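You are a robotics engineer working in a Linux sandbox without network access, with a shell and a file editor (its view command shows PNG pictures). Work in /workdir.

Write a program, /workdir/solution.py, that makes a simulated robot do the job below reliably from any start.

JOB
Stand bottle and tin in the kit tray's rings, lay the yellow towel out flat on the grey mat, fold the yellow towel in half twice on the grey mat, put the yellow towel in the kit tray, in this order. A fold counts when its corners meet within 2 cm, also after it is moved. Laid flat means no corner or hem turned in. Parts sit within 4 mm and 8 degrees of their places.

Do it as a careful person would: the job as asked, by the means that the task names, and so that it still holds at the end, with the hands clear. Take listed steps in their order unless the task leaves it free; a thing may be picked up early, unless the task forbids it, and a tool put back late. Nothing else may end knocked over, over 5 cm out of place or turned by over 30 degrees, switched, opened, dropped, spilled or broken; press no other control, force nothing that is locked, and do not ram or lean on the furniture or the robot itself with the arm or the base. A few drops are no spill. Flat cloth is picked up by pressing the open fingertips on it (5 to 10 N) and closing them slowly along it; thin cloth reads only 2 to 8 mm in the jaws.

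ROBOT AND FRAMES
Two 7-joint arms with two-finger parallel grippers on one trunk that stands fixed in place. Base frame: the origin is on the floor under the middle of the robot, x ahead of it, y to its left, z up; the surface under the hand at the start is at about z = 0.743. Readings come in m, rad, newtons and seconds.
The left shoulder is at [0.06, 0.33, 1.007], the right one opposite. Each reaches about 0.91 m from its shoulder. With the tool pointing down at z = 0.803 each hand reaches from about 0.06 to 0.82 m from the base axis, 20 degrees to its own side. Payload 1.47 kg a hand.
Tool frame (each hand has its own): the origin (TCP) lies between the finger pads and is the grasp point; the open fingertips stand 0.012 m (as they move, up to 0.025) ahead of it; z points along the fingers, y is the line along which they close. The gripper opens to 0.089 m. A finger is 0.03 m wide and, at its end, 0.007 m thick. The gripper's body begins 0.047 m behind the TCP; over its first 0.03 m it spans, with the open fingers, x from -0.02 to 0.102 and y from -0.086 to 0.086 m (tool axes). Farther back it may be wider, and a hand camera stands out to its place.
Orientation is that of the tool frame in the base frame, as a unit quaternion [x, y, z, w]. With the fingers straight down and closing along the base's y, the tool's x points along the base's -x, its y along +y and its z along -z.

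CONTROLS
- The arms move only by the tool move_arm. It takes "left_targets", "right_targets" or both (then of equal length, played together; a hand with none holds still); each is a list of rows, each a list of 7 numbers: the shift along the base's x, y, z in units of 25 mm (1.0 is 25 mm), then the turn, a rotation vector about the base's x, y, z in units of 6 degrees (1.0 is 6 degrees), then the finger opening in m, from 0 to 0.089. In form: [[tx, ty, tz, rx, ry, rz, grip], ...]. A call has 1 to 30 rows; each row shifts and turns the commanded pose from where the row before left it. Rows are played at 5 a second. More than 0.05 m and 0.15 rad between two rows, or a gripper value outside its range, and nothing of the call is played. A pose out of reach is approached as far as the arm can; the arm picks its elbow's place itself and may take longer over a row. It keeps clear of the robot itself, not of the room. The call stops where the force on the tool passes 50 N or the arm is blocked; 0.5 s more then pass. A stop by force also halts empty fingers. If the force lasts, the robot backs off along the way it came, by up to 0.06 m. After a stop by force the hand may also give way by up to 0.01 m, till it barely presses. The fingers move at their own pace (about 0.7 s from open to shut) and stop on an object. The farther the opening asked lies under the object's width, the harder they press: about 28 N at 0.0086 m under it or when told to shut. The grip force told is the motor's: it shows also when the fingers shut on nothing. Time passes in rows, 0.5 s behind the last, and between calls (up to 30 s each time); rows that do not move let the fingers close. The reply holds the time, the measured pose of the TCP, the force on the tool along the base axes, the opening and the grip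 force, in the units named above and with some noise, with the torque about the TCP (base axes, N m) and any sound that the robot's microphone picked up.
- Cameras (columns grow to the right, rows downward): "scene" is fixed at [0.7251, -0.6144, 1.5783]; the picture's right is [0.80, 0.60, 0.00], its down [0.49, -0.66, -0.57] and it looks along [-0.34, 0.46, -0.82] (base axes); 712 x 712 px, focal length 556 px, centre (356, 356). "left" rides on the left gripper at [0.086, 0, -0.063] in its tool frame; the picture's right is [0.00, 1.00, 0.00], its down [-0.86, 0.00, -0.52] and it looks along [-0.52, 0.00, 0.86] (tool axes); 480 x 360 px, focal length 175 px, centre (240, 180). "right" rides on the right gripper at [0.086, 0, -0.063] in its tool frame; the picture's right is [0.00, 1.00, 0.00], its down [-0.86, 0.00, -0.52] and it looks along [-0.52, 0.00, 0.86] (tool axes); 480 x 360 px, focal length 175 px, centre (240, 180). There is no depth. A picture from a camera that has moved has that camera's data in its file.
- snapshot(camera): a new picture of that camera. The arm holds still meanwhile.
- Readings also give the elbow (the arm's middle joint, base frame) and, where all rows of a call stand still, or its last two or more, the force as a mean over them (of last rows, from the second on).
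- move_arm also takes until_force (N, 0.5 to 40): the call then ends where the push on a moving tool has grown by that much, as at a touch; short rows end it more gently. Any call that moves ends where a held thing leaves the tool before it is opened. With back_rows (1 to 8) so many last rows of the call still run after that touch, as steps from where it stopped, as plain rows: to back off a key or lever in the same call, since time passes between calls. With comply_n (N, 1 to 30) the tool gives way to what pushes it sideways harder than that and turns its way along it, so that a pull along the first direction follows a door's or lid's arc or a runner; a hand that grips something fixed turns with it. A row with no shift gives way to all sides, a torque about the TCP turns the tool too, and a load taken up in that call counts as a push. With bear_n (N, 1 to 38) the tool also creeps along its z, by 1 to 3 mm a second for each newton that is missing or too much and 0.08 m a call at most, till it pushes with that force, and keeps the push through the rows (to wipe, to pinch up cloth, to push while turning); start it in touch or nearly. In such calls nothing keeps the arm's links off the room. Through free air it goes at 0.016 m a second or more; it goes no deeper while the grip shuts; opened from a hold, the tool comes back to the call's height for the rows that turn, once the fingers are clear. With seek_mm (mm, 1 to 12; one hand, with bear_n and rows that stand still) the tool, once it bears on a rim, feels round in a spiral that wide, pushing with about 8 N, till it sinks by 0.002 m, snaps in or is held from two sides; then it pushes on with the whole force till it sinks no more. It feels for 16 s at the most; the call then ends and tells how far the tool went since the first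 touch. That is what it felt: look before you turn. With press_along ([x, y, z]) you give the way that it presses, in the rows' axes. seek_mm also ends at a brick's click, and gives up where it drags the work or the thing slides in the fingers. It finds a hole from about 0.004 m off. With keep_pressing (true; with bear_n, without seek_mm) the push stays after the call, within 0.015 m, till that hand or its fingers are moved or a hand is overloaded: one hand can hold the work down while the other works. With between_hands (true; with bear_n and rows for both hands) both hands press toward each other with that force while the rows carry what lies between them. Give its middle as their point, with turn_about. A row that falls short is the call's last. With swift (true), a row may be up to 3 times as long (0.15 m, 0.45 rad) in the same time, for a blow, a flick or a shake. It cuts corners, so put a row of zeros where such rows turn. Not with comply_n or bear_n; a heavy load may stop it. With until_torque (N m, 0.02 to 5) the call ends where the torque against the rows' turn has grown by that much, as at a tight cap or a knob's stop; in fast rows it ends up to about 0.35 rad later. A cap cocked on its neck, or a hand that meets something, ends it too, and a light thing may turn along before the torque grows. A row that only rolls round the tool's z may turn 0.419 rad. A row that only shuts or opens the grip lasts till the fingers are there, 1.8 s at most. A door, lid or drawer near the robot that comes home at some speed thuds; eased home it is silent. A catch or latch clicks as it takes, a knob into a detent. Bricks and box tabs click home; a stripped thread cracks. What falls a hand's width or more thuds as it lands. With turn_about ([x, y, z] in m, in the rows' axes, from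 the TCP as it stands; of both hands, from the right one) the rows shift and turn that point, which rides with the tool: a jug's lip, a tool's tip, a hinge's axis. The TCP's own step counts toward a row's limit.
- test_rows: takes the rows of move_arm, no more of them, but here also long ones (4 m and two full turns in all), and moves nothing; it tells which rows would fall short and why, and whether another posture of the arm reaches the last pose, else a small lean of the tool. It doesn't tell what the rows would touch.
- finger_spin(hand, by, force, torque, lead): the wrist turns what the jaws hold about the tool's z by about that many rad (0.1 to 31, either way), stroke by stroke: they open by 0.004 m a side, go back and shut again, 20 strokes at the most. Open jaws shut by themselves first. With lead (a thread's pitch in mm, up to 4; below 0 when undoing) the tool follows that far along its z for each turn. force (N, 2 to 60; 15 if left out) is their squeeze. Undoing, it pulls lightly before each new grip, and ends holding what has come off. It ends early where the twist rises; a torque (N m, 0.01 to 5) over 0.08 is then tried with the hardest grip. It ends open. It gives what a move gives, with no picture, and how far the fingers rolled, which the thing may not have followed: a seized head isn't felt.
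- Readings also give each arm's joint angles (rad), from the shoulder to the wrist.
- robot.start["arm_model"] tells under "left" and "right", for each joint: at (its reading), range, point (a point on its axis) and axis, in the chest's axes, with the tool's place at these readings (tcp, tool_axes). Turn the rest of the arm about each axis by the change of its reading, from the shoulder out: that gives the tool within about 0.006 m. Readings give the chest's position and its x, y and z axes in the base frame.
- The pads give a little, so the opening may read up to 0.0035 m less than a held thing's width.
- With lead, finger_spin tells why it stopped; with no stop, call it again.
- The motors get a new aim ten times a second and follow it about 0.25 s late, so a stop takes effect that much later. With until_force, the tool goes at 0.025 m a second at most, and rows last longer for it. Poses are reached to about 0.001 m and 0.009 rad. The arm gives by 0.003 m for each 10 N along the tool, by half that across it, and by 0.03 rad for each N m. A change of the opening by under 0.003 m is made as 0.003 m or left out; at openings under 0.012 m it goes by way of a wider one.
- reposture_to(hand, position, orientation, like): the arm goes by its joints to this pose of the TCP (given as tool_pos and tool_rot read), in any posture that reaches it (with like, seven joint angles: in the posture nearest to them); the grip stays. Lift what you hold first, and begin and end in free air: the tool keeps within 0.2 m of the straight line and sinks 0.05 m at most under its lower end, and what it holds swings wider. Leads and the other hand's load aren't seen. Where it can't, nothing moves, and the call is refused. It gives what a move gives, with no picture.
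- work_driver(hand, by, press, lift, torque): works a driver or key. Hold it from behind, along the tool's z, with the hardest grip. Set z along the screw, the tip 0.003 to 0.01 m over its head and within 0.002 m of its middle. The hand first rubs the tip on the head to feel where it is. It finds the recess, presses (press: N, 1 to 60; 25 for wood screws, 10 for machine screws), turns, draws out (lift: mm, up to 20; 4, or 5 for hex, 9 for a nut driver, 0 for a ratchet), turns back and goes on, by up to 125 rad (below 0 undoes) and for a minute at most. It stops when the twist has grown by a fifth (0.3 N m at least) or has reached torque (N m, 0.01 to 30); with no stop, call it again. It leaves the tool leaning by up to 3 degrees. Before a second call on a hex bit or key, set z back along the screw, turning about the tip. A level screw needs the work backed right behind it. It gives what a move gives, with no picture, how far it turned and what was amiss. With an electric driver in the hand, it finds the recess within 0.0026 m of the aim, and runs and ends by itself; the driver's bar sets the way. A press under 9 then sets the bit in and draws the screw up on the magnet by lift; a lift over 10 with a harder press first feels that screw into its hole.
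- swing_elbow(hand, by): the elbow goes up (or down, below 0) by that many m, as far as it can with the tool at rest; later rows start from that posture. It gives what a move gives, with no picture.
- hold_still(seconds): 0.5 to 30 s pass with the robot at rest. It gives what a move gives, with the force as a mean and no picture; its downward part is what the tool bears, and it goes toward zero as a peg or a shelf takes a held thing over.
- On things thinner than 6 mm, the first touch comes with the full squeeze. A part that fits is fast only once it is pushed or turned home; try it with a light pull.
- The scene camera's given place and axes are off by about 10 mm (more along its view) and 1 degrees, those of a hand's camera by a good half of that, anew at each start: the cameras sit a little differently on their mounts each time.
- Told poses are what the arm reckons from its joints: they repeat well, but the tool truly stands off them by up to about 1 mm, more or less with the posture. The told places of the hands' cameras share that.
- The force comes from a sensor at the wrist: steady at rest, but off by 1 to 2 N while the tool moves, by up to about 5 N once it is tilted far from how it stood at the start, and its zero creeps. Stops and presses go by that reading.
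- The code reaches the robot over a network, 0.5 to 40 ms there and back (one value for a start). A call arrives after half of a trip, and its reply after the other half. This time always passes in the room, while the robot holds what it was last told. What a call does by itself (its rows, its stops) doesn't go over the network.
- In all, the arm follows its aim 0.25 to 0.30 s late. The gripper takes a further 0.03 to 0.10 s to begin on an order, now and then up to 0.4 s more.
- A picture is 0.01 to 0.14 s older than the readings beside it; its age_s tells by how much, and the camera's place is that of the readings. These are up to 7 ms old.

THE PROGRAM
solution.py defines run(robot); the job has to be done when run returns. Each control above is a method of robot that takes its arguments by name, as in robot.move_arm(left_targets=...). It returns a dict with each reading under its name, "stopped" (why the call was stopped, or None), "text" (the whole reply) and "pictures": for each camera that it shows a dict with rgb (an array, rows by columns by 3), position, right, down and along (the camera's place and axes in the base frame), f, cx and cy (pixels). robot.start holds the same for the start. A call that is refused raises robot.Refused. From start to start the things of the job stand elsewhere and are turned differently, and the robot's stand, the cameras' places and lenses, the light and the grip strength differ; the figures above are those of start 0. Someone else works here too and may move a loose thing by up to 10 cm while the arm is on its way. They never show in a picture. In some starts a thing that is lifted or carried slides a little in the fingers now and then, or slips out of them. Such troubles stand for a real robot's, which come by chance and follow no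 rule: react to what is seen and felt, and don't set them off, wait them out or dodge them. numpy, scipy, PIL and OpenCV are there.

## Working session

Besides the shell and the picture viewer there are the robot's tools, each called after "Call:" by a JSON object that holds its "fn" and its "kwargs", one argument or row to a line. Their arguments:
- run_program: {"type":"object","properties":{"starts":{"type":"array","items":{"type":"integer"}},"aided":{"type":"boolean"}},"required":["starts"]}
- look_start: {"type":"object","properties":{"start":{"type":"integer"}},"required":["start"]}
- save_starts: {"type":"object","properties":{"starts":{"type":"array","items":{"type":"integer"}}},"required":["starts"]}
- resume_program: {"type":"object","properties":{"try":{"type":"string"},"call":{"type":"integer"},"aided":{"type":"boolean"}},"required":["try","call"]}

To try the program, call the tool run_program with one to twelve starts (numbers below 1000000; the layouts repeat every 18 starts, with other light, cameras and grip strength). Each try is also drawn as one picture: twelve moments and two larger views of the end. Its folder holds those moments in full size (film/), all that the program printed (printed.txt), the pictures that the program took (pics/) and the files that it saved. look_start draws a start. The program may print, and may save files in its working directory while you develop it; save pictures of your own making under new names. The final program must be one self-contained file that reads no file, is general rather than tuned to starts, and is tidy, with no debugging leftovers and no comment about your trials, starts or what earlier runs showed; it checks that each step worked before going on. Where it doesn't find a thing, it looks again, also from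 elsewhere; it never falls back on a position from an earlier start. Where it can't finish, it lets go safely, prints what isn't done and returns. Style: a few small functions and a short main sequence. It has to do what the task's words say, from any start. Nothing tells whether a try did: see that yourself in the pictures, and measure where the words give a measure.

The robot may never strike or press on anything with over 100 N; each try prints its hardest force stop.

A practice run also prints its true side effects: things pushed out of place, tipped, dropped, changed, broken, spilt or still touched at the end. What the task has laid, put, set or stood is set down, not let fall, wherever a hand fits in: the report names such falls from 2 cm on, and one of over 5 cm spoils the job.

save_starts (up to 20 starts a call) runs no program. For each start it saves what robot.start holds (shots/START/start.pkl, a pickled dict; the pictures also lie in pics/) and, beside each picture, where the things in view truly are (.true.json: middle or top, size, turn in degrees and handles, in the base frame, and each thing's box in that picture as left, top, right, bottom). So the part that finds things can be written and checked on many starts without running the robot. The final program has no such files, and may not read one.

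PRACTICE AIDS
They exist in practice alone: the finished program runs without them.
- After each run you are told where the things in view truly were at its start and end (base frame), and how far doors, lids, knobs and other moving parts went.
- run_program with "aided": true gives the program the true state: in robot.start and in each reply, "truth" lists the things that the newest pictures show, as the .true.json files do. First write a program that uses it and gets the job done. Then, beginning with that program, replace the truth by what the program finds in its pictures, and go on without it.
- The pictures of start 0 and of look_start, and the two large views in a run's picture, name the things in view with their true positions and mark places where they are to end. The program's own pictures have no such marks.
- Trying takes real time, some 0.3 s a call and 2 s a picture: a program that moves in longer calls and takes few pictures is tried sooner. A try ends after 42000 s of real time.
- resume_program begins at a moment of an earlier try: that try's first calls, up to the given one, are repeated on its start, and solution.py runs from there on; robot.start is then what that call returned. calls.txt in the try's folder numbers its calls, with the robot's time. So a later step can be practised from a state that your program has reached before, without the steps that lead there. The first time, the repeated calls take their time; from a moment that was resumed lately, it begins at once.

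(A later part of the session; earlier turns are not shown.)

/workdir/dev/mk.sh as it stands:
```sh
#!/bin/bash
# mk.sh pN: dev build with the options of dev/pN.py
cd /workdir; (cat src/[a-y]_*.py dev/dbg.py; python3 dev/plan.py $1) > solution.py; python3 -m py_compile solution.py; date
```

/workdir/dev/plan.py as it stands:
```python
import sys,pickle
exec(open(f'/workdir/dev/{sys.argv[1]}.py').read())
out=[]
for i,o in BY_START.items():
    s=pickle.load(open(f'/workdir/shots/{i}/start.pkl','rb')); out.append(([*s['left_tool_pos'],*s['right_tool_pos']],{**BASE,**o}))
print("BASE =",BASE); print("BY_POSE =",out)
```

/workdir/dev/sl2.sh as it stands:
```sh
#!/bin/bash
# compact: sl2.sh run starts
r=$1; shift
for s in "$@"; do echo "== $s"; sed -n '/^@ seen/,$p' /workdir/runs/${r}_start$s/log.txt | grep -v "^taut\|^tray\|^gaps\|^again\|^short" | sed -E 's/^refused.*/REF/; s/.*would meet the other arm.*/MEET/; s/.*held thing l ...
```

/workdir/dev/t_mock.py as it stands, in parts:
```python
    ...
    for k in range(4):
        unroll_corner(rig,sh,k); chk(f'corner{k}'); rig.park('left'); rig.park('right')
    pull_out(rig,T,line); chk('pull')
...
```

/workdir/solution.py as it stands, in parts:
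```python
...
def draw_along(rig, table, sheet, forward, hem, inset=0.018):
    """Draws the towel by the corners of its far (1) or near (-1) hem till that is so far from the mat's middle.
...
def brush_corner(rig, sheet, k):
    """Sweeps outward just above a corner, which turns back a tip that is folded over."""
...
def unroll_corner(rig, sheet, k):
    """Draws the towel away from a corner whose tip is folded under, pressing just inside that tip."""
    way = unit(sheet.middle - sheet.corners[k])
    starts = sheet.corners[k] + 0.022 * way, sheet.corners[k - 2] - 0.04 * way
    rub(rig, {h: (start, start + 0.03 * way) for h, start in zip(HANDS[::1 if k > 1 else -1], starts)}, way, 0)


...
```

```bash
cd /workdir && cat > dev/p5.py <<'E'
BASE=dict(limit=900, again=[1])
BY_START={}
E
python3 - <<'E'
p='/workdir/dev/t_mock.py'; s=open(p).read()
s=s.replace("unroll_corner(rig,sh,k)","brush_corner(rig,sh,k); draw_along(rig,T,sh,1 if k%2 else -1,.203,.04)")
open(p,'w').write(s)
E
dev/mk.sh p5; python3 dev/t_mock.py 2>&1 | grep -v "^pinch\|^gaps\|^again\|^taut\|^short\|^nip\|^rubbed\|^  [a-z]" | tr '\n' ' ' | cut -c1-2500; cp solution.py sol_099.py
```

```text
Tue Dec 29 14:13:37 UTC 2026
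   ## 0 standrightbottle 0.423    ## 0 standleftbottle 0.488    ## 0 standrighttin 0.454    ## 0 shake1 0.546    ## 0 stroke 0.454    ## 0 shake-1 0.527    ## 0 stroke 0.506    ## 0 corner0 0.535    ## 0 corner1 0.515    ## 0 corner2 0.544    ## 0 corner3 0.515    ## 0 pull 0.59    ## 0 pull2 0.606    ## 0 pull2 0.484    ## 0 f1 0.454    ## 0 f2 0.502    ## 0 drag 0.485    ## 3 standrightbottle 0.558    ## 3 standleftbottle 0.636    ## 3 standrighttin 0.526    ## 3 shake-1 0.63    ## 3 stroke 0.526    ## 3 shake-1 0.63    ## 3 stroke 0.622    ## 3 corner0 0.646    ## 3 corner1 0.623    ## 3 corner2 0.647    ## 3 corner3 0.623    ## 3 pull 0.647    ## 3 pull2 0.647    ## 3 pull2 0.604    ## 3 f1 0.597    ## 3 f2 0.629    ## 3 drag 0.609    ## 9 standrightbottle 0.581    ## 9 standleftbottle 0.454    ## 9 standrighttin 0.501    ## 9 shake1 0.605    ## 9 stroke 0.454    ## 9 shake-1 0.583    ## 9 stroke 0.575    ## 9 corner0 0.575    ## 9 corner1 0.584    ## 9 corner2 0.61    ## 9 corner3 0.584    ## 9 pull 0.61    ## 9 pull2 0.615    ## 9 pull2 0.617    ## 9 f1 0.47    ## 9 f2 0.629    ## 9 drag 0.433    ## 2 standrightbottle 0.588    ## 2 standleftbottle 0.504    ## 2 standrighttin 0.515    ## 2 shake1 0.627    ## 2 stroke 0.454    ## 2 shake-1 0.606    ## 2 stroke 0.603    ## 2 corner0 0.625    ## 2 corner1 0.613    ## 2 corner2 0.637    ## 2 corner3 0.613    ## 2 pull 0.637    ## 2 pull2 0.622    ## 2 pull2 0.624    ## 2 f1 0.494    ## 2 f2 0.629    ## 2 drag 0.487    ## 13 standrightbottle 0.578    ## 13 standleftbottle 0.602    ## 13 standrighttin 0.527    ## 13 shake1 0.638    ## 13 stroke 0.498    ## 13 shake-1 0.63    ## 13 stroke 0.63    ## 13 corner0 0.654    ## 13 corner1 0.63    ## 13 corner2 0.653    ## 13 corner3 0.63    ## 13 pull 0.653    ## 13 pull2 0.658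    ## 13 pull2 0.62    ## 13 f1 0.574    ## 13 f2 0.628    ## 13 drag 0.577 
```

Call:
{"fn": "run_program", "kwargs": {
  "starts": [66,67,68,69,70,71,72,73,74,75,76,77],
  "aided": true
}}

```text
start 66: the program ran to its end; ended at 881 s after 559 calls; force stops 0; side effects: none; picture: runs/099_start66/film.png
truly, at the start (base frame, m): polish bottle middle [0.717, 0.183, 0.801], turned 164.0 degrees; wax tin middle [0.698, 0.354, 0.76], turned 144.0 degrees; yellow towel middle [0.529, 0.176, 0.76], its own corners [[0.486, 0.283, 0.741], [0.521, 0.201, 0.741], [0.41, 0.086, 0.744], [0.65, 0.162, 0.741]], 33% lying open; grey mat top [0.545, -0.095, 0.743], turned -90.0 degrees; kit tray top [0.498, -0.413, 0.744], turned -90.0 degrees; kit tray middle [0.531, -0.413, 0.757], turned -90.0 degrees
truly, at the end (base frame, m): polish bottle middle [0.644, -0.458, 0.805], turned 167.0 degrees; wax tin middle [0.643, -0.36, 0.764], turned 146.0 degrees; yellow towel middle [0.497, -0.408, 0.748], its own corners [[0.429, -0.336, 0.748], [0.428, -0.339, 0.746], [0.427, -0.337, 0.751], [0.431, -0.335, 0.752]], 26% lying open; grey mat top [0.545, -0.095, 0.743], turned -90.0 degrees; kit tray top [0.498, -0.413, 0.744], turned -90.0 degrees; kit tray middle [0.531, -0.413, 0.757], turned -90.0 degrees

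start 67: the program ran to its end; ended at 912 s after 570 calls; force stops 0; side effects: none; picture: runs/099_start67/film.png
truly, at the start (base frame, m): polish bottle middle [0.902, 0.147, 0.801], turned -110.0 degrees; wax tin middle [0.752, 0.169, 0.76], turned -151.0 degrees; yellow towel middle [0.511, 0.231, 0.756], its own corners [[0.504, 0.349, 0.789], [0.527, 0.265, 0.741], [0.372, 0.21, 0.732], [0.567, 0.102, 0.742]], 33% lying open; grey mat top [0.595, -0.095, 0.743], turned -90.0 degrees; kit tray top [0.548, -0.413, 0.744], turned -90.0 degrees; kit tray middle [0.581, -0.413, 0.757], turned -90.0 degrees
truly, at the end (base frame, m): polish bottle middle [0.69, -0.458, 0.805], turned -107.0 degrees; wax tin middle [0.692, -0.359, 0.764], turned -151.0 degrees; yellow towel middle [0.57, -0.099, 0.745], its own corners [[0.712, -0.25, 0.744], [0.715, 0.041, 0.744], [0.451, 0.052, 0.744], [0.448, -0.244, 0.744]], 92% lying open; grey mat top [0.595, -0.095, 0.743], turned -90.0 degrees; kit tray top [0.546, -0.415, 0.744], turned -90.0 degrees; kit tray middle [0.578, -0.414, 0.757], turned -90.0 degrees
Stopped, as the watchdog ended it: the towel is not spread, folded and packed

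start 68: the program ran to its end; ended at 502 s after 353 calls; force stops 0; side effects: none; picture: runs/099_start68/film.png
truly, at the start (base frame, m): polish bottle middle [0.532, 0.326, 0.801], turned -108.0 degrees; wax tin middle [0.679, 0.166, 0.76], turned -47.0 degrees; yellow towel middle [0.368, 0.257, 0.757], its own corners [[0.331, 0.376, 0.743], [0.381, 0.284, 0.741], [0.254, 0.172, 0.741], [0.443, 0.156, 0.741]], 29% lying open; grey mat top [0.445, -0.095, 0.743], turned -90.0 degrees; kit tray top [0.398, -0.413, 0.744], turned -90.0 degrees; kit tray middle [0.431, -0.413, 0.757], turned -90.0 degrees
truly, at the end (base frame, m): polish bottle middle [0.54, -0.457, 0.805], turned -99.0 degrees; wax tin middle [0.541, -0.355, 0.764], turned -46.0 degrees; yellow towel middle [0.395, -0.404, 0.748], its own corners [[0.323, -0.334, 0.749], [0.326, -0.338, 0.745], [0.325, -0.332, 0.746], [0.324, -0.333, 0.748]], 27% lying open; grey mat top [0.445, -0.095, 0.743], turned -90.0 degrees; kit tray top [0.395, -0.411, 0.744], turned -90.0 degrees; kit tray middle [0.427, -0.411, 0.757], turned -90.0 degrees

start 69: the program ran to its end; ended at 485 s after 327 calls; force stops 1, the hardest at 50 N; side effects: none; picture: runs/099_start69/film.png
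truly, at the start (base frame, m): polish bottle middle [0.575, 0.135, 0.801], turned -19.0 degrees; wax tin middle [0.62, 0.282, 0.76], turned -37.0 degrees; yellow towel middle [0.358, 0.142, 0.757], its own corners [[0.362, 0.266, 0.748], [0.37, 0.173, 0.741], [0.221, 0.093, 0.747], [0.45, 0.086, 0.741]], 31% lying open; grey mat top [0.445, -0.145, 0.743], turned -90.0 degrees; kit tray top [0.398, -0.463, 0.744], turned -90.0 degrees; kit tray middle [0.431, -0.463, 0.757], turned -90.0 degrees
truly, at the end (base frame, m): polish bottle middle [0.54, -0.498, 0.805], turned -14.0 degrees; wax tin middle [0.54, -0.4, 0.764], turned -36.0 degrees; yellow towel middle [0.395, -0.452, 0.748], its own corners [[0.326, -0.379, 0.749], [0.329, -0.385, 0.745], [0.328, -0.378, 0.746], [0.328, -0.377, 0.748]], 26% lying open; grey mat top [0.445, -0.145, 0.743], turned -90.0 degrees; kit tray top [0.394, -0.458, 0.744], turned -89.0 degrees; kit tray middle [0.427, -0.457, 0.757], turned -89.0 degrees

start 70: the program ran to its end; ended at 899 s after 555 calls; force stops 0; side effects: none; picture: runs/099_start70/film.png
truly, at the start (base frame, m): polish bottle middle [0.725, 0.194, 0.801], turned -86.0 degrees; wax tin middle [0.66, 0.272, 0.76], turned -86.0 degrees; yellow towel middle [0.373, 0.253, 0.757], its own corners [[0.332, 0.378, 0.752], [0.376, 0.296, 0.741], [0.257, 0.159, 0.758], [0.469, 0.231, 0.742]], 33% lying open; grey mat top [0.445, -0.045, 0.743], turned -90.0 degrees; kit tray top [0.398, -0.363, 0.744], turned -90.0 degrees; kit tray middle [0.43, -0.363, 0.757], turned -90.0 degrees
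truly, at the end (base frame, m): polish bottle middle [0.544, -0.407, 0.805], turned -85.0 degrees; wax tin middle [0.544, -0.307, 0.764], turned -86.0 degrees; yellow towel middle [0.396, -0.359, 0.748], its own corners [[0.326, -0.286, 0.748], [0.328, -0.285, 0.748], [0.329, -0.285, 0.746], [0.329, -0.29, 0.745]], 27% lying open; grey mat top [0.445, -0.045, 0.743], turned -90.0 degrees; kit tray top [0.398, -0.363, 0.744], turned -90.0 degrees; kit tray middle [0.431, -0.363, 0.757], turned -90.0 degrees

start 71: the program ran to its end; ended at 480 s after 328 calls; force stops 0; side effects: none; picture: runs/099_start71/film.png
truly, at the start (base frame, m): polish bottle middle [0.719, 0.126, 0.801], turned 88.0 degrees; wax tin middle [0.582, 0.261, 0.76], turned -32.0 degrees; yellow towel middle [0.407, 0.225, 0.756], its own corners [[0.384, 0.348, 0.741], [0.406, 0.247, 0.741], [0.276, 0.139, 0.734], [0.525, 0.157, 0.742]], 37% lying open; grey mat top [0.495, -0.095, 0.743], turned -90.0 degrees; kit tray top [0.448, -0.413, 0.744], turned -90.0 degrees; kit tray middle [0.481, -0.413, 0.757], turned -90.0 degrees
truly, at the end (base frame, m): polish bottle middle [0.588, -0.457, 0.805], turned 88.0 degrees; wax tin middle [0.585, -0.354, 0.764], turned -32.0 degrees; yellow towel middle [0.441, -0.404, 0.747], its own corners [[0.369, -0.334, 0.749], [0.373, -0.337, 0.745], [0.372, -0.332, 0.746], [0.372, -0.332, 0.748]], 26% lying open; grey mat top [0.495, -0.095, 0.743], turned -90.0 degrees; kit tray top [0.442, -0.412, 0.744], turned -89.0 degrees; kit tray middle [0.474, -0.412, 0.757], turned -89.0 degrees

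start 72: the program ran to its end; ended at 499 s after 341 calls; force stops 0; side effects: none; picture: runs/099_start72/film.png
truly, at the start (base frame, m): polish bottle middle [0.681, 0.111, 0.801], turned -45.0 degrees; wax tin middle [0.585, 0.234, 0.76], turned -76.0 degrees; yellow towel middle [0.304, 0.205, 0.758], its own corners [[0.215, 0.309, 0.759], [0.288, 0.253, 0.741], [0.276, 0.049, 0.744], [0.428, 0.167, 0.741]], 32% lying open; grey mat top [0.395, -0.095, 0.743], turned -90.0 degrees; kit tray top [0.348, -0.413, 0.744], turned -90.0 degrees; kit tray middle [0.381, -0.413, 0.757], turned -90.0 degrees
truly, at the end (base frame, m): polish bottle middle [0.495, -0.458, 0.805], turned -46.0 degrees; wax tin middle [0.493, -0.358, 0.764], turned -78.0 degrees; yellow towel middle [0.349, -0.408, 0.748], its own corners [[0.278, -0.337, 0.749], [0.283, -0.34, 0.745], [0.282, -0.336, 0.746], [0.281, -0.336, 0.748]], 27% lying open; grey mat top [0.395, -0.095, 0.743], turned -90.0 degrees; kit tray top [0.348, -0.413, 0.744], turned -90.0 degrees; kit tray middle [0.381, -0.413, 0.757], turned -90.0 degrees

start 73: the program ran to its end; ended at 752 s after 488 calls; force stops 0; side effects: none; picture: runs/099_start73/film.png
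truly, at the start (base frame, m): polish bottle middle [0.513, 0.303, 0.801], turned 85.0 degrees; wax tin middle [0.767, 0.144, 0.76], turned -64.0 degrees; yellow towel middle [0.395, 0.305, 0.756], its own corners [[0.327, 0.399, 0.751], [0.398, 0.33, 0.741], [0.296, 0.213, 0.741], [0.468, 0.221, 0.741]], 26% lying open; grey mat top [0.445, -0.045, 0.743], turned -90.0 degrees; kit tray top [0.398, -0.363, 0.744], turned -90.0 degrees; kit tray middle [0.43, -0.363, 0.757], turned -90.0 degrees
truly, at the end (base frame, m): polish bottle middle [0.544, -0.409, 0.805], turned 80.0 degrees; wax tin middle [0.544, -0.309, 0.764], turned -62.0 degrees; yellow towel middle [0.391, -0.355, 0.748], its own corners [[0.316, -0.297, 0.745], [0.313, -0.292, 0.747], [0.313, -0.291, 0.748], [0.319, -0.294, 0.75]], 26% lying open; grey mat top [0.445, -0.045, 0.743], turned -90.0 degrees; kit tray top [0.398, -0.363, 0.744], turned -90.0 degrees; kit tray middle [0.431, -0.363, 0.757], turned -90.0 degrees

start 74: the program ran to its end; ended at 486 s after 336 calls; force stops 0; side effects: none; picture: runs/099_start74/film.png
truly, at the start (base frame, m): polish bottle middle [0.691, 0.236, 0.801], turned 76.0 degrees; wax tin middle [0.814, 0.286, 0.76], turned 43.0 degrees; yellow towel middle [0.453, 0.32, 0.755], its own corners [[0.362, 0.393, 0.741], [0.436, 0.34, 0.741], [0.409, 0.172, 0.764], [0.578, 0.328, 0.745]], 35% lying open; grey mat top [0.545, 0.005, 0.743], turned -90.0 degrees; kit tray top [0.498, -0.313, 0.744], turned -90.0 degrees; kit tray middle [0.53, -0.313, 0.757], turned -90.0 degrees
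truly, at the end (base frame, m): polish bottle middle [0.643, -0.357, 0.805], turned 77.0 degrees; wax tin middle [0.643, -0.258, 0.764], turned 40.0 degrees; yellow towel middle [0.496, -0.305, 0.748], its own corners [[0.426, -0.234, 0.749], [0.428, -0.238, 0.745], [0.428, -0.235, 0.746], [0.427, -0.233, 0.748]], 26% lying open; grey mat top [0.545, 0.005, 0.743], turned -90.0 degrees; kit tray top [0.498, -0.313, 0.744], turned -90.0 degrees; kit tray middle [0.531, -0.313, 0.757], turned -90.0 degrees

start 75: the program ran to its end; ended at 537 s after 376 calls; force stops 0; side effects: none; picture: runs/099_start75/film.png
truly, at the start (base frame, m): polish bottle middle [0.846, -0.016, 0.801], turned 137.0 degrees; wax tin middle [0.715, 0.279, 0.76], turned -62.0 degrees; yellow towel middle [0.551, 0.187, 0.758], its own corners [[0.512, 0.303, 0.741], [0.544, 0.19, 0.741], [0.454, 0.096, 0.741], [0.655, 0.164, 0.741]], 31% lying open; grey mat top [0.595, -0.145, 0.743], turned -90.0 degrees; kit tray top [0.548, -0.463, 0.744], turned -90.0 degrees; kit tray middle [0.581, -0.463, 0.757], turned -90.0 degrees
truly, at the end (base frame, m): polish bottle middle [0.695, -0.508, 0.805], turned 136.0 degrees; wax tin middle [0.694, -0.41, 0.764], turned -64.0 degrees; yellow towel middle [0.545, -0.457, 0.747], its own corners [[0.473, -0.387, 0.748], [0.475, -0.392, 0.745], [0.477, -0.387, 0.745], [0.473, -0.387, 0.747]], 27% lying open; grey mat top [0.595, -0.145, 0.743], turned -90.0 degrees; kit tray top [0.548, -0.463, 0.744], turned -90.0 degrees; kit tray middle [0.581, -0.463, 0.757], turned -90.0 degrees

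start 76: the program ran to its end; ended at 736 s after 511 calls; force stops 0; side effects: none; picture: runs/099_start76/film.png
truly, at the start (base frame, m): polish bottle middle [0.745, 0.207, 0.801], turned 35.0 degrees; wax tin middle [0.651, 0.274, 0.76], turned -24.0 degrees; yellow towel middle [0.459, 0.233, 0.76], its own corners [[0.39, 0.332, 0.745], [0.451, 0.253, 0.741], [0.365, 0.117, 0.745], [0.566, 0.243, 0.741]], 32% lying open; grey mat top [0.545, -0.045, 0.743], turned -90.0 degrees; kit tray top [0.498, -0.363, 0.744], turned -90.0 degrees; kit tray middle [0.531, -0.363, 0.757], turned -90.0 degrees
truly, at the end (base frame, m): polish bottle middle [0.645, -0.408, 0.805], turned 34.0 degrees; wax tin middle [0.644, -0.308, 0.764], turned -28.0 degrees; yellow towel middle [0.498, -0.356, 0.748], its own corners [[0.429, -0.283, 0.749], [0.43, -0.288, 0.745], [0.429, -0.285, 0.747], [0.43, -0.282, 0.748]], 26% lying open; grey mat top [0.545, -0.045, 0.743], turned -90.0 degrees; kit tray top [0.498, -0.363, 0.744], turned -90.0 degrees; kit tray middle [0.531, -0.363, 0.757], turned -90.0 degrees

start 77: the program ran to its end; ended at 571 s after 382 calls; force stops 0; side effects: none; picture: runs/099_start77/film.png
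truly, at the start (base frame, m): polish bottle middle [0.609, 0.13, 0.801], turned -66.0 degrees; wax tin middle [0.717, 0.163, 0.76], turned -120.0 degrees; yellow towel middle [0.346, 0.161, 0.757], its own corners [[0.287, 0.253, 0.748], [0.345, 0.186, 0.741], [0.261, 0.137, 0.741], [0.45, 0.163, 0.742]], 26% lying open; grey mat top [0.395, -0.095, 0.743], turned -90.0 degrees; kit tray top [0.348, -0.413, 0.744], turned -90.0 degrees; kit tray middle [0.381, -0.413, 0.757], turned -90.0 degrees
truly, at the end (base frame, m): polish bottle middle [0.494, -0.459, 0.805], turned -67.0 degrees; wax tin middle [0.494, -0.359, 0.764], turned -122.0 degrees; yellow towel middle [0.344, -0.406, 0.748], its own corners [[0.27, -0.344, 0.749], [0.278, -0.335, 0.745], [0.277, -0.332, 0.747], [0.275, -0.334, 0.749]], 27% lying open; grey mat top [0.395, -0.095, 0.743], turned -90.0 degrees; kit tray top [0.348, -0.413, 0.744], turned -90.0 degrees; kit tray middle [0.381, -0.413, 0.757], turned -90.0 degrees
```

```bash
cd /workdir; sed -i 's/| grep -v "^taut/| sed -E "s\/^rubbed \\[\\[(\\S+) (\\S+)\\] \\[(\\S+) (\\S+)\\]\\]\/F\\1,\\3\/" | grep -v "^taut/' dev/sl2.sh; dev/sl2.sh 099 66 67 69 70 73 76 77 | grep -v "^$"
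```

```text
== 66
 @192 .33 .806 10:89 [.2663 .194 .1618 .1377] .0605 [29 54 23 37] [.0018 .237] -5.3 47 78 SHAKE 1 p.0053 p.0013 LEFT
@249 .4 .795 10:49 20:37 21:79 [.2239 .2558 .1357 .3579] .0697 [82 46 32 29] [.0146 .0714] -.7864 55 34 SHAKE -1 REF p.002 MEET p.0043 MEET MEET MEET MEET    !! stop 285.1 stopped in row 1 (left hand): the arm was blocked (arm near the other arm); the commande
@306 .29 .777 21:49 [.108 .3008 .1128 .2477] .0311 [70 15 17 24] [.0426 .0504] 18.5 58 30 SHAKE 1 REF p.005 p.0079
@368 .43 .78 21:89 [.2743 .2405 .1523 .1539] .0573 [21 22 22 56] [.1187 -.0004] -40.8 87 22 SHAKE -1 p.0036 p.004
@424 .64 .77  [.2412 .2583 .1999 .2531] .0144 [23 21 21 19] [-.0531 .0142] 5.1 34 19 SHAKE 1 p.0023 p.0043
@472 .79 .785  [.2777 .2752 .2654 .2544] .0102 [20 17 22 44] [.0589 .0209] -3.0 37 9 STROKE F3.7,5.4
@498 .88 .782  [.2785 .2884 .2587 .301] .012 [20 21 17 38] [.0021 .011] .9126 31 7 SHAKE -1 REF p.0036 MEET p.0023 MEET
@554 .9 .761  [.2981 .2714 .2981 .2664] .0086 [23 22 33 18] [-.0484 -.0066] -.0025 8 3 STROKE F7.4,7.5
@581 .97 .764  [.2989 .2837 .2948 .2837] .0145 [24 19 22 22] [.0078 -.0006] -.4125 19 4 PUSH 1 F8.8,8.9
@607 .92 .763  [.2987 .2706 .2953 .2718] .0188 [23 17 46 21] [.0494 -.0006] -.1851 23 5 STROKE F5.6,5.8
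@632 1. .752  [.295 .2972 .3015 .2971] .0072 [23 18 25 21] [-.0105 -.0011] -.6301 4 5 SHAKE -1 p.0036 p.004
@691 .91 .758  [.2911 .2703 .3011 .271] .0053 [19 20 23 19] [-.0486 -.0009] -.3583 2 2 STROKE F7.2,7.8
@719 .98 .764  [.2992 .2866 .2937 .2867] .0136 [20 19 23 21] [.0083 .0002] -.5482 19 3 PUSH 1 F6.9,8.9
@747 .92 .76  [.2988 .2708 .2947 .2744] .0187 [21 21 40 21] [.0488 .0009] -.193 27 3 STROKE F5.4,4.6
@772 1. .753  [.2988 .299 .2992 .299] .0063 [21 20 24 21] [-.0105 -.0005] -.0351 4 2 fold_across p.0023,.0023
  R@804 .53 .753 10:3 32:4 neat? [.3017 .1497 .2975 .1519] .0055 True fold_along pinch .005 .005
  R@853 .25 .759 10:8 20:6 21:12 30:4 31:12 32:2 neat? [.153 .1501 .153 .1494] .0069 True drag_to_tray nip .005 [.5135 -.1948 .7705]
  R@878 .26 .76 10:3 20:3 21:5 30:4 31:7 32:4 neat? [.1552 .1498 .1519 .1526] .0061 True 
== 67
 @202 .33 .801 10:99 [.2571 .254 .12 .0931] .0664 [26 20 81 28] [-.0841 .2924] -37.6 50 64 SHAKE -1 p.006 p.0024
@269 .85 .759  [.3016 .2553 .2895 .2535] .0057 [21 18 20 17] [-.0582 -.0105] -.1262 5 2 SHAKE 1 p.0032 p.0024 FAR
@324 .88 .761  [.2996 .2686 .2976 .2544] .0056 [20 18 18 19] [.0557 .0095] -3.6 18 6 STROKE F4.5,5.3
@349 1. .762  [.2967 .2983 .2987 .2979] .0179 [20 19 41 19] [-.01 -.0018] -.1985 20 2 PUSH 1 F8.0,13.0
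@375 .91 .772  [.3014 .2974 .2999 .2398] .0122 [20 19 26 19] [.0183 .0048] -5.8 54 4 STROKE F5.2,4.1
@400 1. .763  [.2969 .2974 .2991 .2978] .0135 [19 19 26 19] [-.0144 -.0031] -1.57 14 3 PUSH 1 F7.7,9.0 FAR
@425 .9 .774  [.3018 .2991 .3006 .2362] .0124 [21 20 32 19] [.0166 .007] -6.4 57 4 STROKE F7.4,4.8
@450 .99 .763  [.2937 .2981 .2999 .2947] .0141 [21 20 25 20] [-.0111 -.0022] -.9875 16 3 SHAKE -1 p.0036 p.0052
@506 .9 .763  [.2989 .2706 .2936 .2695] .0167 [19 19 26 17] [-.0499 .0022] -.5679 20 2 PUSH 1 F8.2,8.8
@534 .83 .773  [.301 .2918 .3024 .2047] .0215 [20 19 13 21] [.0183 .0101] -7.2 55 6 STROKE F6.3,4.7
@559 .92 .762  [.296 .2702 .2992 .2676] .0099 [22 20 22 16] [-.0176 -.0018] -.3443 11 10 SHAKE -1 REF p.004 MEET MEET MEET
@587 .88 .765  [.2982 .2645 .2777 .2747] .0112 [24 27 21 18] [-.0154 -.0035] -1.183 20 10 SHAKE 1 p.0024 p.0036 FAR
@642 .88 .765  [.3005 .2706 .2857 .2593] .0159 [19 21 18 21] [.0538 .0099] -3.3 11 6 STROKE F5.2,5.1
@667 1. .759  [.2943 .3007 .3013 .2922] .0179 [21 18 27 19] [-.0092 -.0019] -.7011 18 3 PUSH 1 F8.4,7.9 FAR
@693 .92 .761  [.3012 .2909 .298 .2494] .0097 [21 21 27 18] [.0241 .0018] -3.1 49 5 STROKE F5.8,4.8
@718 1. .759  [.296 .2986 .2989 .2961] .0188 [20 18 29 19] [-.0107 -.0007] -.2784 20 2 PUSH 1 F7.2,9.3
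@744 .91 .761  [.3009 .2808 .2955 .2539] .0202 [21 20 26 19] [.0189 .0055] -5.2 48 5 STROKE F6.3,3.9
@770 1. .759  [.2948 .296 .3003 .296] .0187 [22 19 30 19] [-.012 .] -.3917 20 2 SHAKE -1 p.0036 p.004
@824 .91 .759  [.3002 .2706 .2953 .2686] .0185 [19 20 28 18] [-.051 .0002] -.8058 25 4 SHAKE 1 p.004 p.0032 FAR
@882 .8 .769  [.2993 .2595 .2947 .2258] .0076 [22 15 18 21] [.0666 .0111] -6.2 25 4 STROKE F6.2,5.4 TROUBLE the watchdog ended it 
== 69
 @204 .31 .796 10:93 [.2518 .164 .0933 .1745] .0386 [35 23 19 27] [-.0904 .2501] -43.7 33 47 SHAKE 1 p.0063 p.0033
@272 .86 .767  [.296 .2806 .2929 .2484] .0079 [22 20 16 18] [.0585 .016] -5.4 24 6 STROKE F6.8,4.7
@296 1. .75  [.2967 .2959 .2983 .2982] .0047 [21 18 19 19] [-.0105 -.0003] .1465 2 5 SHAKE -1 p.0033    !! stop 325.4 stopped in row 5 (right hand): the force on the tool passed its limit at 50 N (the readings are from after the stop); the commanded pose is no
@349 .92 .758  [.3011 .2701 .2946 .2702] .005 [19 18 19 20] [-.0499 -.0011] -.7015 3 4 STROKE F7.8,10.5
@373 1. .749  [.2999 .2953 .2974 .3005] .0052 [21 19 18 19] [.0131 .0005] -.2287 2 5 fold_across p.0033,.0023
  R@410 .51 .755 21:5 30:2 neat? [.3002 .1497 .2985 .1498] .0048 True fold_along pinch .0036 .0043
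  R@458 .26 .761 10:11 20:5 21:8 30:1 31:11 32:4 neat? [.1559 .1486 .1509 .1491] .0063 True drag_to_tray nip .0059 [.406 -.2416 .771]
  R@482 .26 .76 10:7 20:3 21:7 30:3 31:8 32:2 neat? [.1566 .1514 .1527 .15] .0071 True 
== 70
 @189 .33 .798 10:93 [.2789 .1652 .1084 .1819] .0407 [24 30 20 29] [-.0664 .2685] -30.8 53 50 SHAKE 1 p.0086 p.0014 LEFT
@244 .38 .782  [.1672 .2435 .1168 .3568] .0627 [49 50 25 22] [.0448 .0816] 1.538 35 40 SHAKE -1 p.0083 p.0032
@305 .36 .779 21:95 [.2369 .1098 .2759 .217] .0209 [20 18 22 21] [-.1438 .0054] -54.4 76 105 SHAKE 1 p.0036 p.0043
@356 .66 .778  [.2301 .2284 .2279 .2767] .0266 [28 39 20 21] [.0569 .0061] 4.7 25 19 SHAKE -1 p.004 p.0047
@415 .83 .774  [.2523 .2726 .298 .2729] .0197 [20 19 18 37] [-.0501 .0088] 6.7 22 44 STROKE F8.1,7.9
@443 .95 .766  [.2657 .2954 .2949 .2986] .0132 [20 19 21 19] [.0124 -.008] 2.9 9 12 SHAKE 1 p.0032 p.0101
@502 .88 .767  [.2927 .2731 .2999 .2531] .0083 [21 18 29 22] [.0548 .0088] -2.8 14 9 STROKE F4.4,5.2
@529 1. .751  [.2955 .2984 .3 .2961] .0048 [20 18 18 20] [-.0091 .0018] .4347 5 2 SHAKE -1 p.0025 p.0032
@586 .9 .759  [.2928 .271 .2989 .2711] .0079 [18 18 18 18] [-.0495 .0009] .6486 5 4 STROKE F8.0,8.9
@611 .99 .75  [.2997 .2974 .2921 .3001] .0045 [19 18 17 20] [.0069 .0007] -1.014 3 3 fold_across p.004,.0025
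  R@649 .52 .755 10:3 32:1 neat? [.3006 .1489 .2963 .1496] .007 True fold_along pinch .0029 .0029
  R@693 .46 .765 10:2 32:4 neat? [.2691 .1479 .2729 .1445] .0043 False
@695 .46 .765 10:2 32:4 [.2707 .1497 .2748 .1456] .0046 [20 25 21 24] [-.0309 -.0008] -.8062 3 2 SHAKE -1 p.0043 p.0036
@754 .92 .758  [.2965 .2703 .2964 .2686] .0054 [19 19 18 18] [-.0483 -.0012] -.0075 6 2 STROKE F9.0,6.9
@778 .99 .749  [.2996 .2985 .294 .2979] .0052 [20 18 17 20] [.0136 -.0023] .5273 4 3 fold_across p.0025,.0036
  R@819 .53 .754 10:4 32:4 neat? [.3027 .1494 .2957 .1504] .0074 True fold_along pinch .0047 .0043
  R@870 .26 .762 10:3 20:5 21:3 30:14 31:17 32:15 neat? [.1535 .1468 .1532 .1522] .0047 True drag_to_tray nip .0043 [.4144 -.1418 .7709]
  R@896 .27 .758 10:2 20:3 21:2 30:5 31:5 32:5 neat? [.1554 .1487 .153 .1548] .0043 True 
== 73
 @198 .26 .795 10:99 [.2297 .1832 .1446 .0764] .0468 [24 20 42 30] [-.0431 .3285] -2.7 34 66 SHAKE 1 p.0032 p.0027
@262 .88 .764  [.2983 .2556 .2885 .2758] .0073 [20 15 16 19] [.0585 -.0052] 2.9 13 11 STROKE F5.9,5.0
@287 1. .751  [.2947 .298 .2979 .298] .004 [21 19 19 20] [-.009 -.0011] -.3047 3 4 SHAKE -1 p.0032 p.0049
@342 .9 .758  [.2972 .2693 .2967 .2729] .0072 [18 20 19 18] [-.0505 .0046] .0363 2 3 STROKE F7.9,8.7
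@367 1. .751  [.3003 .3002 .2946 .2956] .0055 [20 20 18 20] [.0149 -.0006] .3564 3 2 fold_across p.0024,.0024
  R@402 .53 .753 10:5 32:2 neat? [.2984 .1501 .2976 .1452] .0065 True fold_along pinch .0049 .0051
  R@450 .25 .759 10:11 20:14 21:3 30:11 31:4 32:6 neat? [.1526 .1474 .1522 .1505] .0087 True drag_to_tray nip .0027 [.4108 -.1451 .774] nip .0049 [.4083 -.1395 .7708]
  R@483 .26 .766 10:9 20:13 21:5 30:16 31:19 32:19 neat? [.161 .1501 .1477 .1522] .0097 True
@486 .26 .766 10:9 20:13 21:5 30:16 31:19 32:19 [.162 .1517 .1491 .1493] .0106 [33 20 24 23] [-.0461 -.3156] .0349 8 3 PULL p.0011
@516 .44 .776 20:70 [.3167 .1769 .2044 .1939] .0315 [20 19 73 22] [-.0166 -.0408] -47.2 71 85 SHAKE -1 p.0065 p.0024
@566 .47 .772 10:75 [.2525 .128 .2924 .1699] .0192 [30 22 20 23] [-.1092 -.0074] -8.7 30 66 SHAKE 1 p.0024 p.0024
@611 .87 .76  [.2901 .2779 .2965 .2507] .0102 [21 17 17 22] [.0567 .0024] -1.385 12 21 STROKE F3.3,4.3
@636 1. .748  [.2977 .2965 .2981 .2998] .0052 [21 19 19 20] [-.0091 .0021] .7588 3 2 fold_across p.0041,.0032
  R@674 .53 .753 10:4 32:3 neat? [.298 .15 .2983 .15] .0053 True fold_along pinch .0043 .0043
  R@725 .26 .766 10:10 20:14 21:4 30:10 31:5 32:7 neat? [.1549 .1484 .1517 .1504] .009 True drag_to_tray nip .0041 [.4117 -.1446 .7719]
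  R@749 .26 .761 10:6 20:7 21:1 30:6 31:7 32:7 neat? [.1571 .1499 .1496 .1516] .0086 True 
== 76
 @244 .32 .803 10:99 [.2495 .1638 .145 .1464] .0419 [31 54 21 35] [-.0723 .2431] .4659 47 63 SHAKE 1 p.0031 p. LEFT p.0084
@308 .76 .768  [.2841 .2788 .3174 .1836] .0104 [22 18 28 17] [.0868 .0515] -18.5 69 27 SHAKE -1 p.0025 p.0025
@356 .87 .769  [.3012 .2472 .2925 .2716] .004 [22 23 20 17] [-.0541 -.0062] -3.9 3 18 STROKE F7.2,9.1
@381 1. .75  [.3007 .2929 .2949 .2986] .0076 [19 20 20 19] [.0161 -.0018] .6095 6 5 SHAKE -1 p.0025 p.0039
@437 .88 .759  [.2988 .2513 .2983 .2693] .0049 [19 20 20 19] [-.0504 -.0058] -3.8 3 20 STROKE F6.5,5.6
@461 1. .75  [.3006 .2954 .2939 .2983] .0052 [20 20 19 20] [.0135 .0004] .6312 4 4 fold_across p.0031,.0025
  R@499 .52 .754 21:3 30:4 neat? [.2996 .1489 .2978 .1491] .0062 True fold_along pinch .0048 .0011
  R@540 .49 .759 21:4 30:5 neat? [.2725 .1484 .2943 .1474] .009 False
@542 .49 .759 21:4 30:5 [.2747 .1494 .2963 .1473] .0088 [25 22 22 27] [-.033 .0007] .4226 5 12 SHAKE -1 p.0039 p.0039
@606 .91 .758  [.3009 .27 .2925 .27] .0048 [19 21 20 19] [-.0487 -.0003] -.0887 2 2 STROKE F8.5,8.9
@630 1. .75  [.3014 .296 .2956 .299] .0042 [20 20 20 20] [.014 -.0002] .5558 5 2 fold_across p.0025,.0025
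  R@667 .53 .754 21:3 30:3 neat? [.2991 .1491 .299 .1491] .0046 True fold_along pinch .0039 .0036
  R@711 .26 .759 10:10 20:8 21:5 30:1 31:9 32:7 neat? [.1546 .1498 .1508 .1504] .0049 True drag_to_tray nip .0045 [.5124 -.1434 .7713]
  R@733 .26 .758 10:6 20:2 21:3 30:1 31:6 32:3 neat? [.1552 .151 .1531 .1519] .0048 True 
== 77
 @188 .26 .802 10:88 21:97 [.2011 .1489 .109 .1635] .0363 [25 33 19 26] [-.0366 .2349] -25.5 37 42 SHAKE 1 p.0043 p.0049
@247 .65 .774  [.1921 .1963 .3041 .2842] .0286 [22 17 25 21] [.0857 -.0102] 5.3 42 50 SHAKE -1 p.0023 p.0023
@298 .83 .768  [.2902 .2793 .299 .2521] .0586 [30 20 22 19] [-.0531 -.0286] 4.0 4 35 SHAKE 1 p.0043 p.0023
@353 .83 .771  [.2742 .2583 .293 .2765] .0139 [31 15 17 20] [.0554 .0008] .4826 2 27 STROKE F3.6,4.1
@379 1. .755  [.3003 .2996 .2976 .2993] .005 [21 21 21 22] [-.0025 -.0053] 1.431 3 3 SHAKE -1 p.0023 p.0032
@435 .92 .767  [.2992 .2728 .2988 .2695] .0075 [28 19 22 17] [-.0506 -.0005] -.0313 3 4 STROKE F8.1,8.7
@460 1. .751  [.2992 .2937 .2968 .3004] .0067 [20 19 19 23] [-.0011 .0088] -5.3 5 4 fold_across p.0023,.0023
  R@495 .51 .754 21:9 30:2 neat? [.2985 .1476 .2968 .1505] .0064 True fold_along pinch .004 .0049
  R@543 .25 .76 10:9 20:4 21:9 30:2 31:11 32:2 neat? [.1553 .1477 .1521 .1498] .009 True drag_to_tray nip .0036 [.4081 -.1939 .7726]
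  R@568 .27 .761 10:12 20:14 21:3 30:11 31:5 32:3 neat? [.1503 .1459 .1549 .1583] .0069 True 
```

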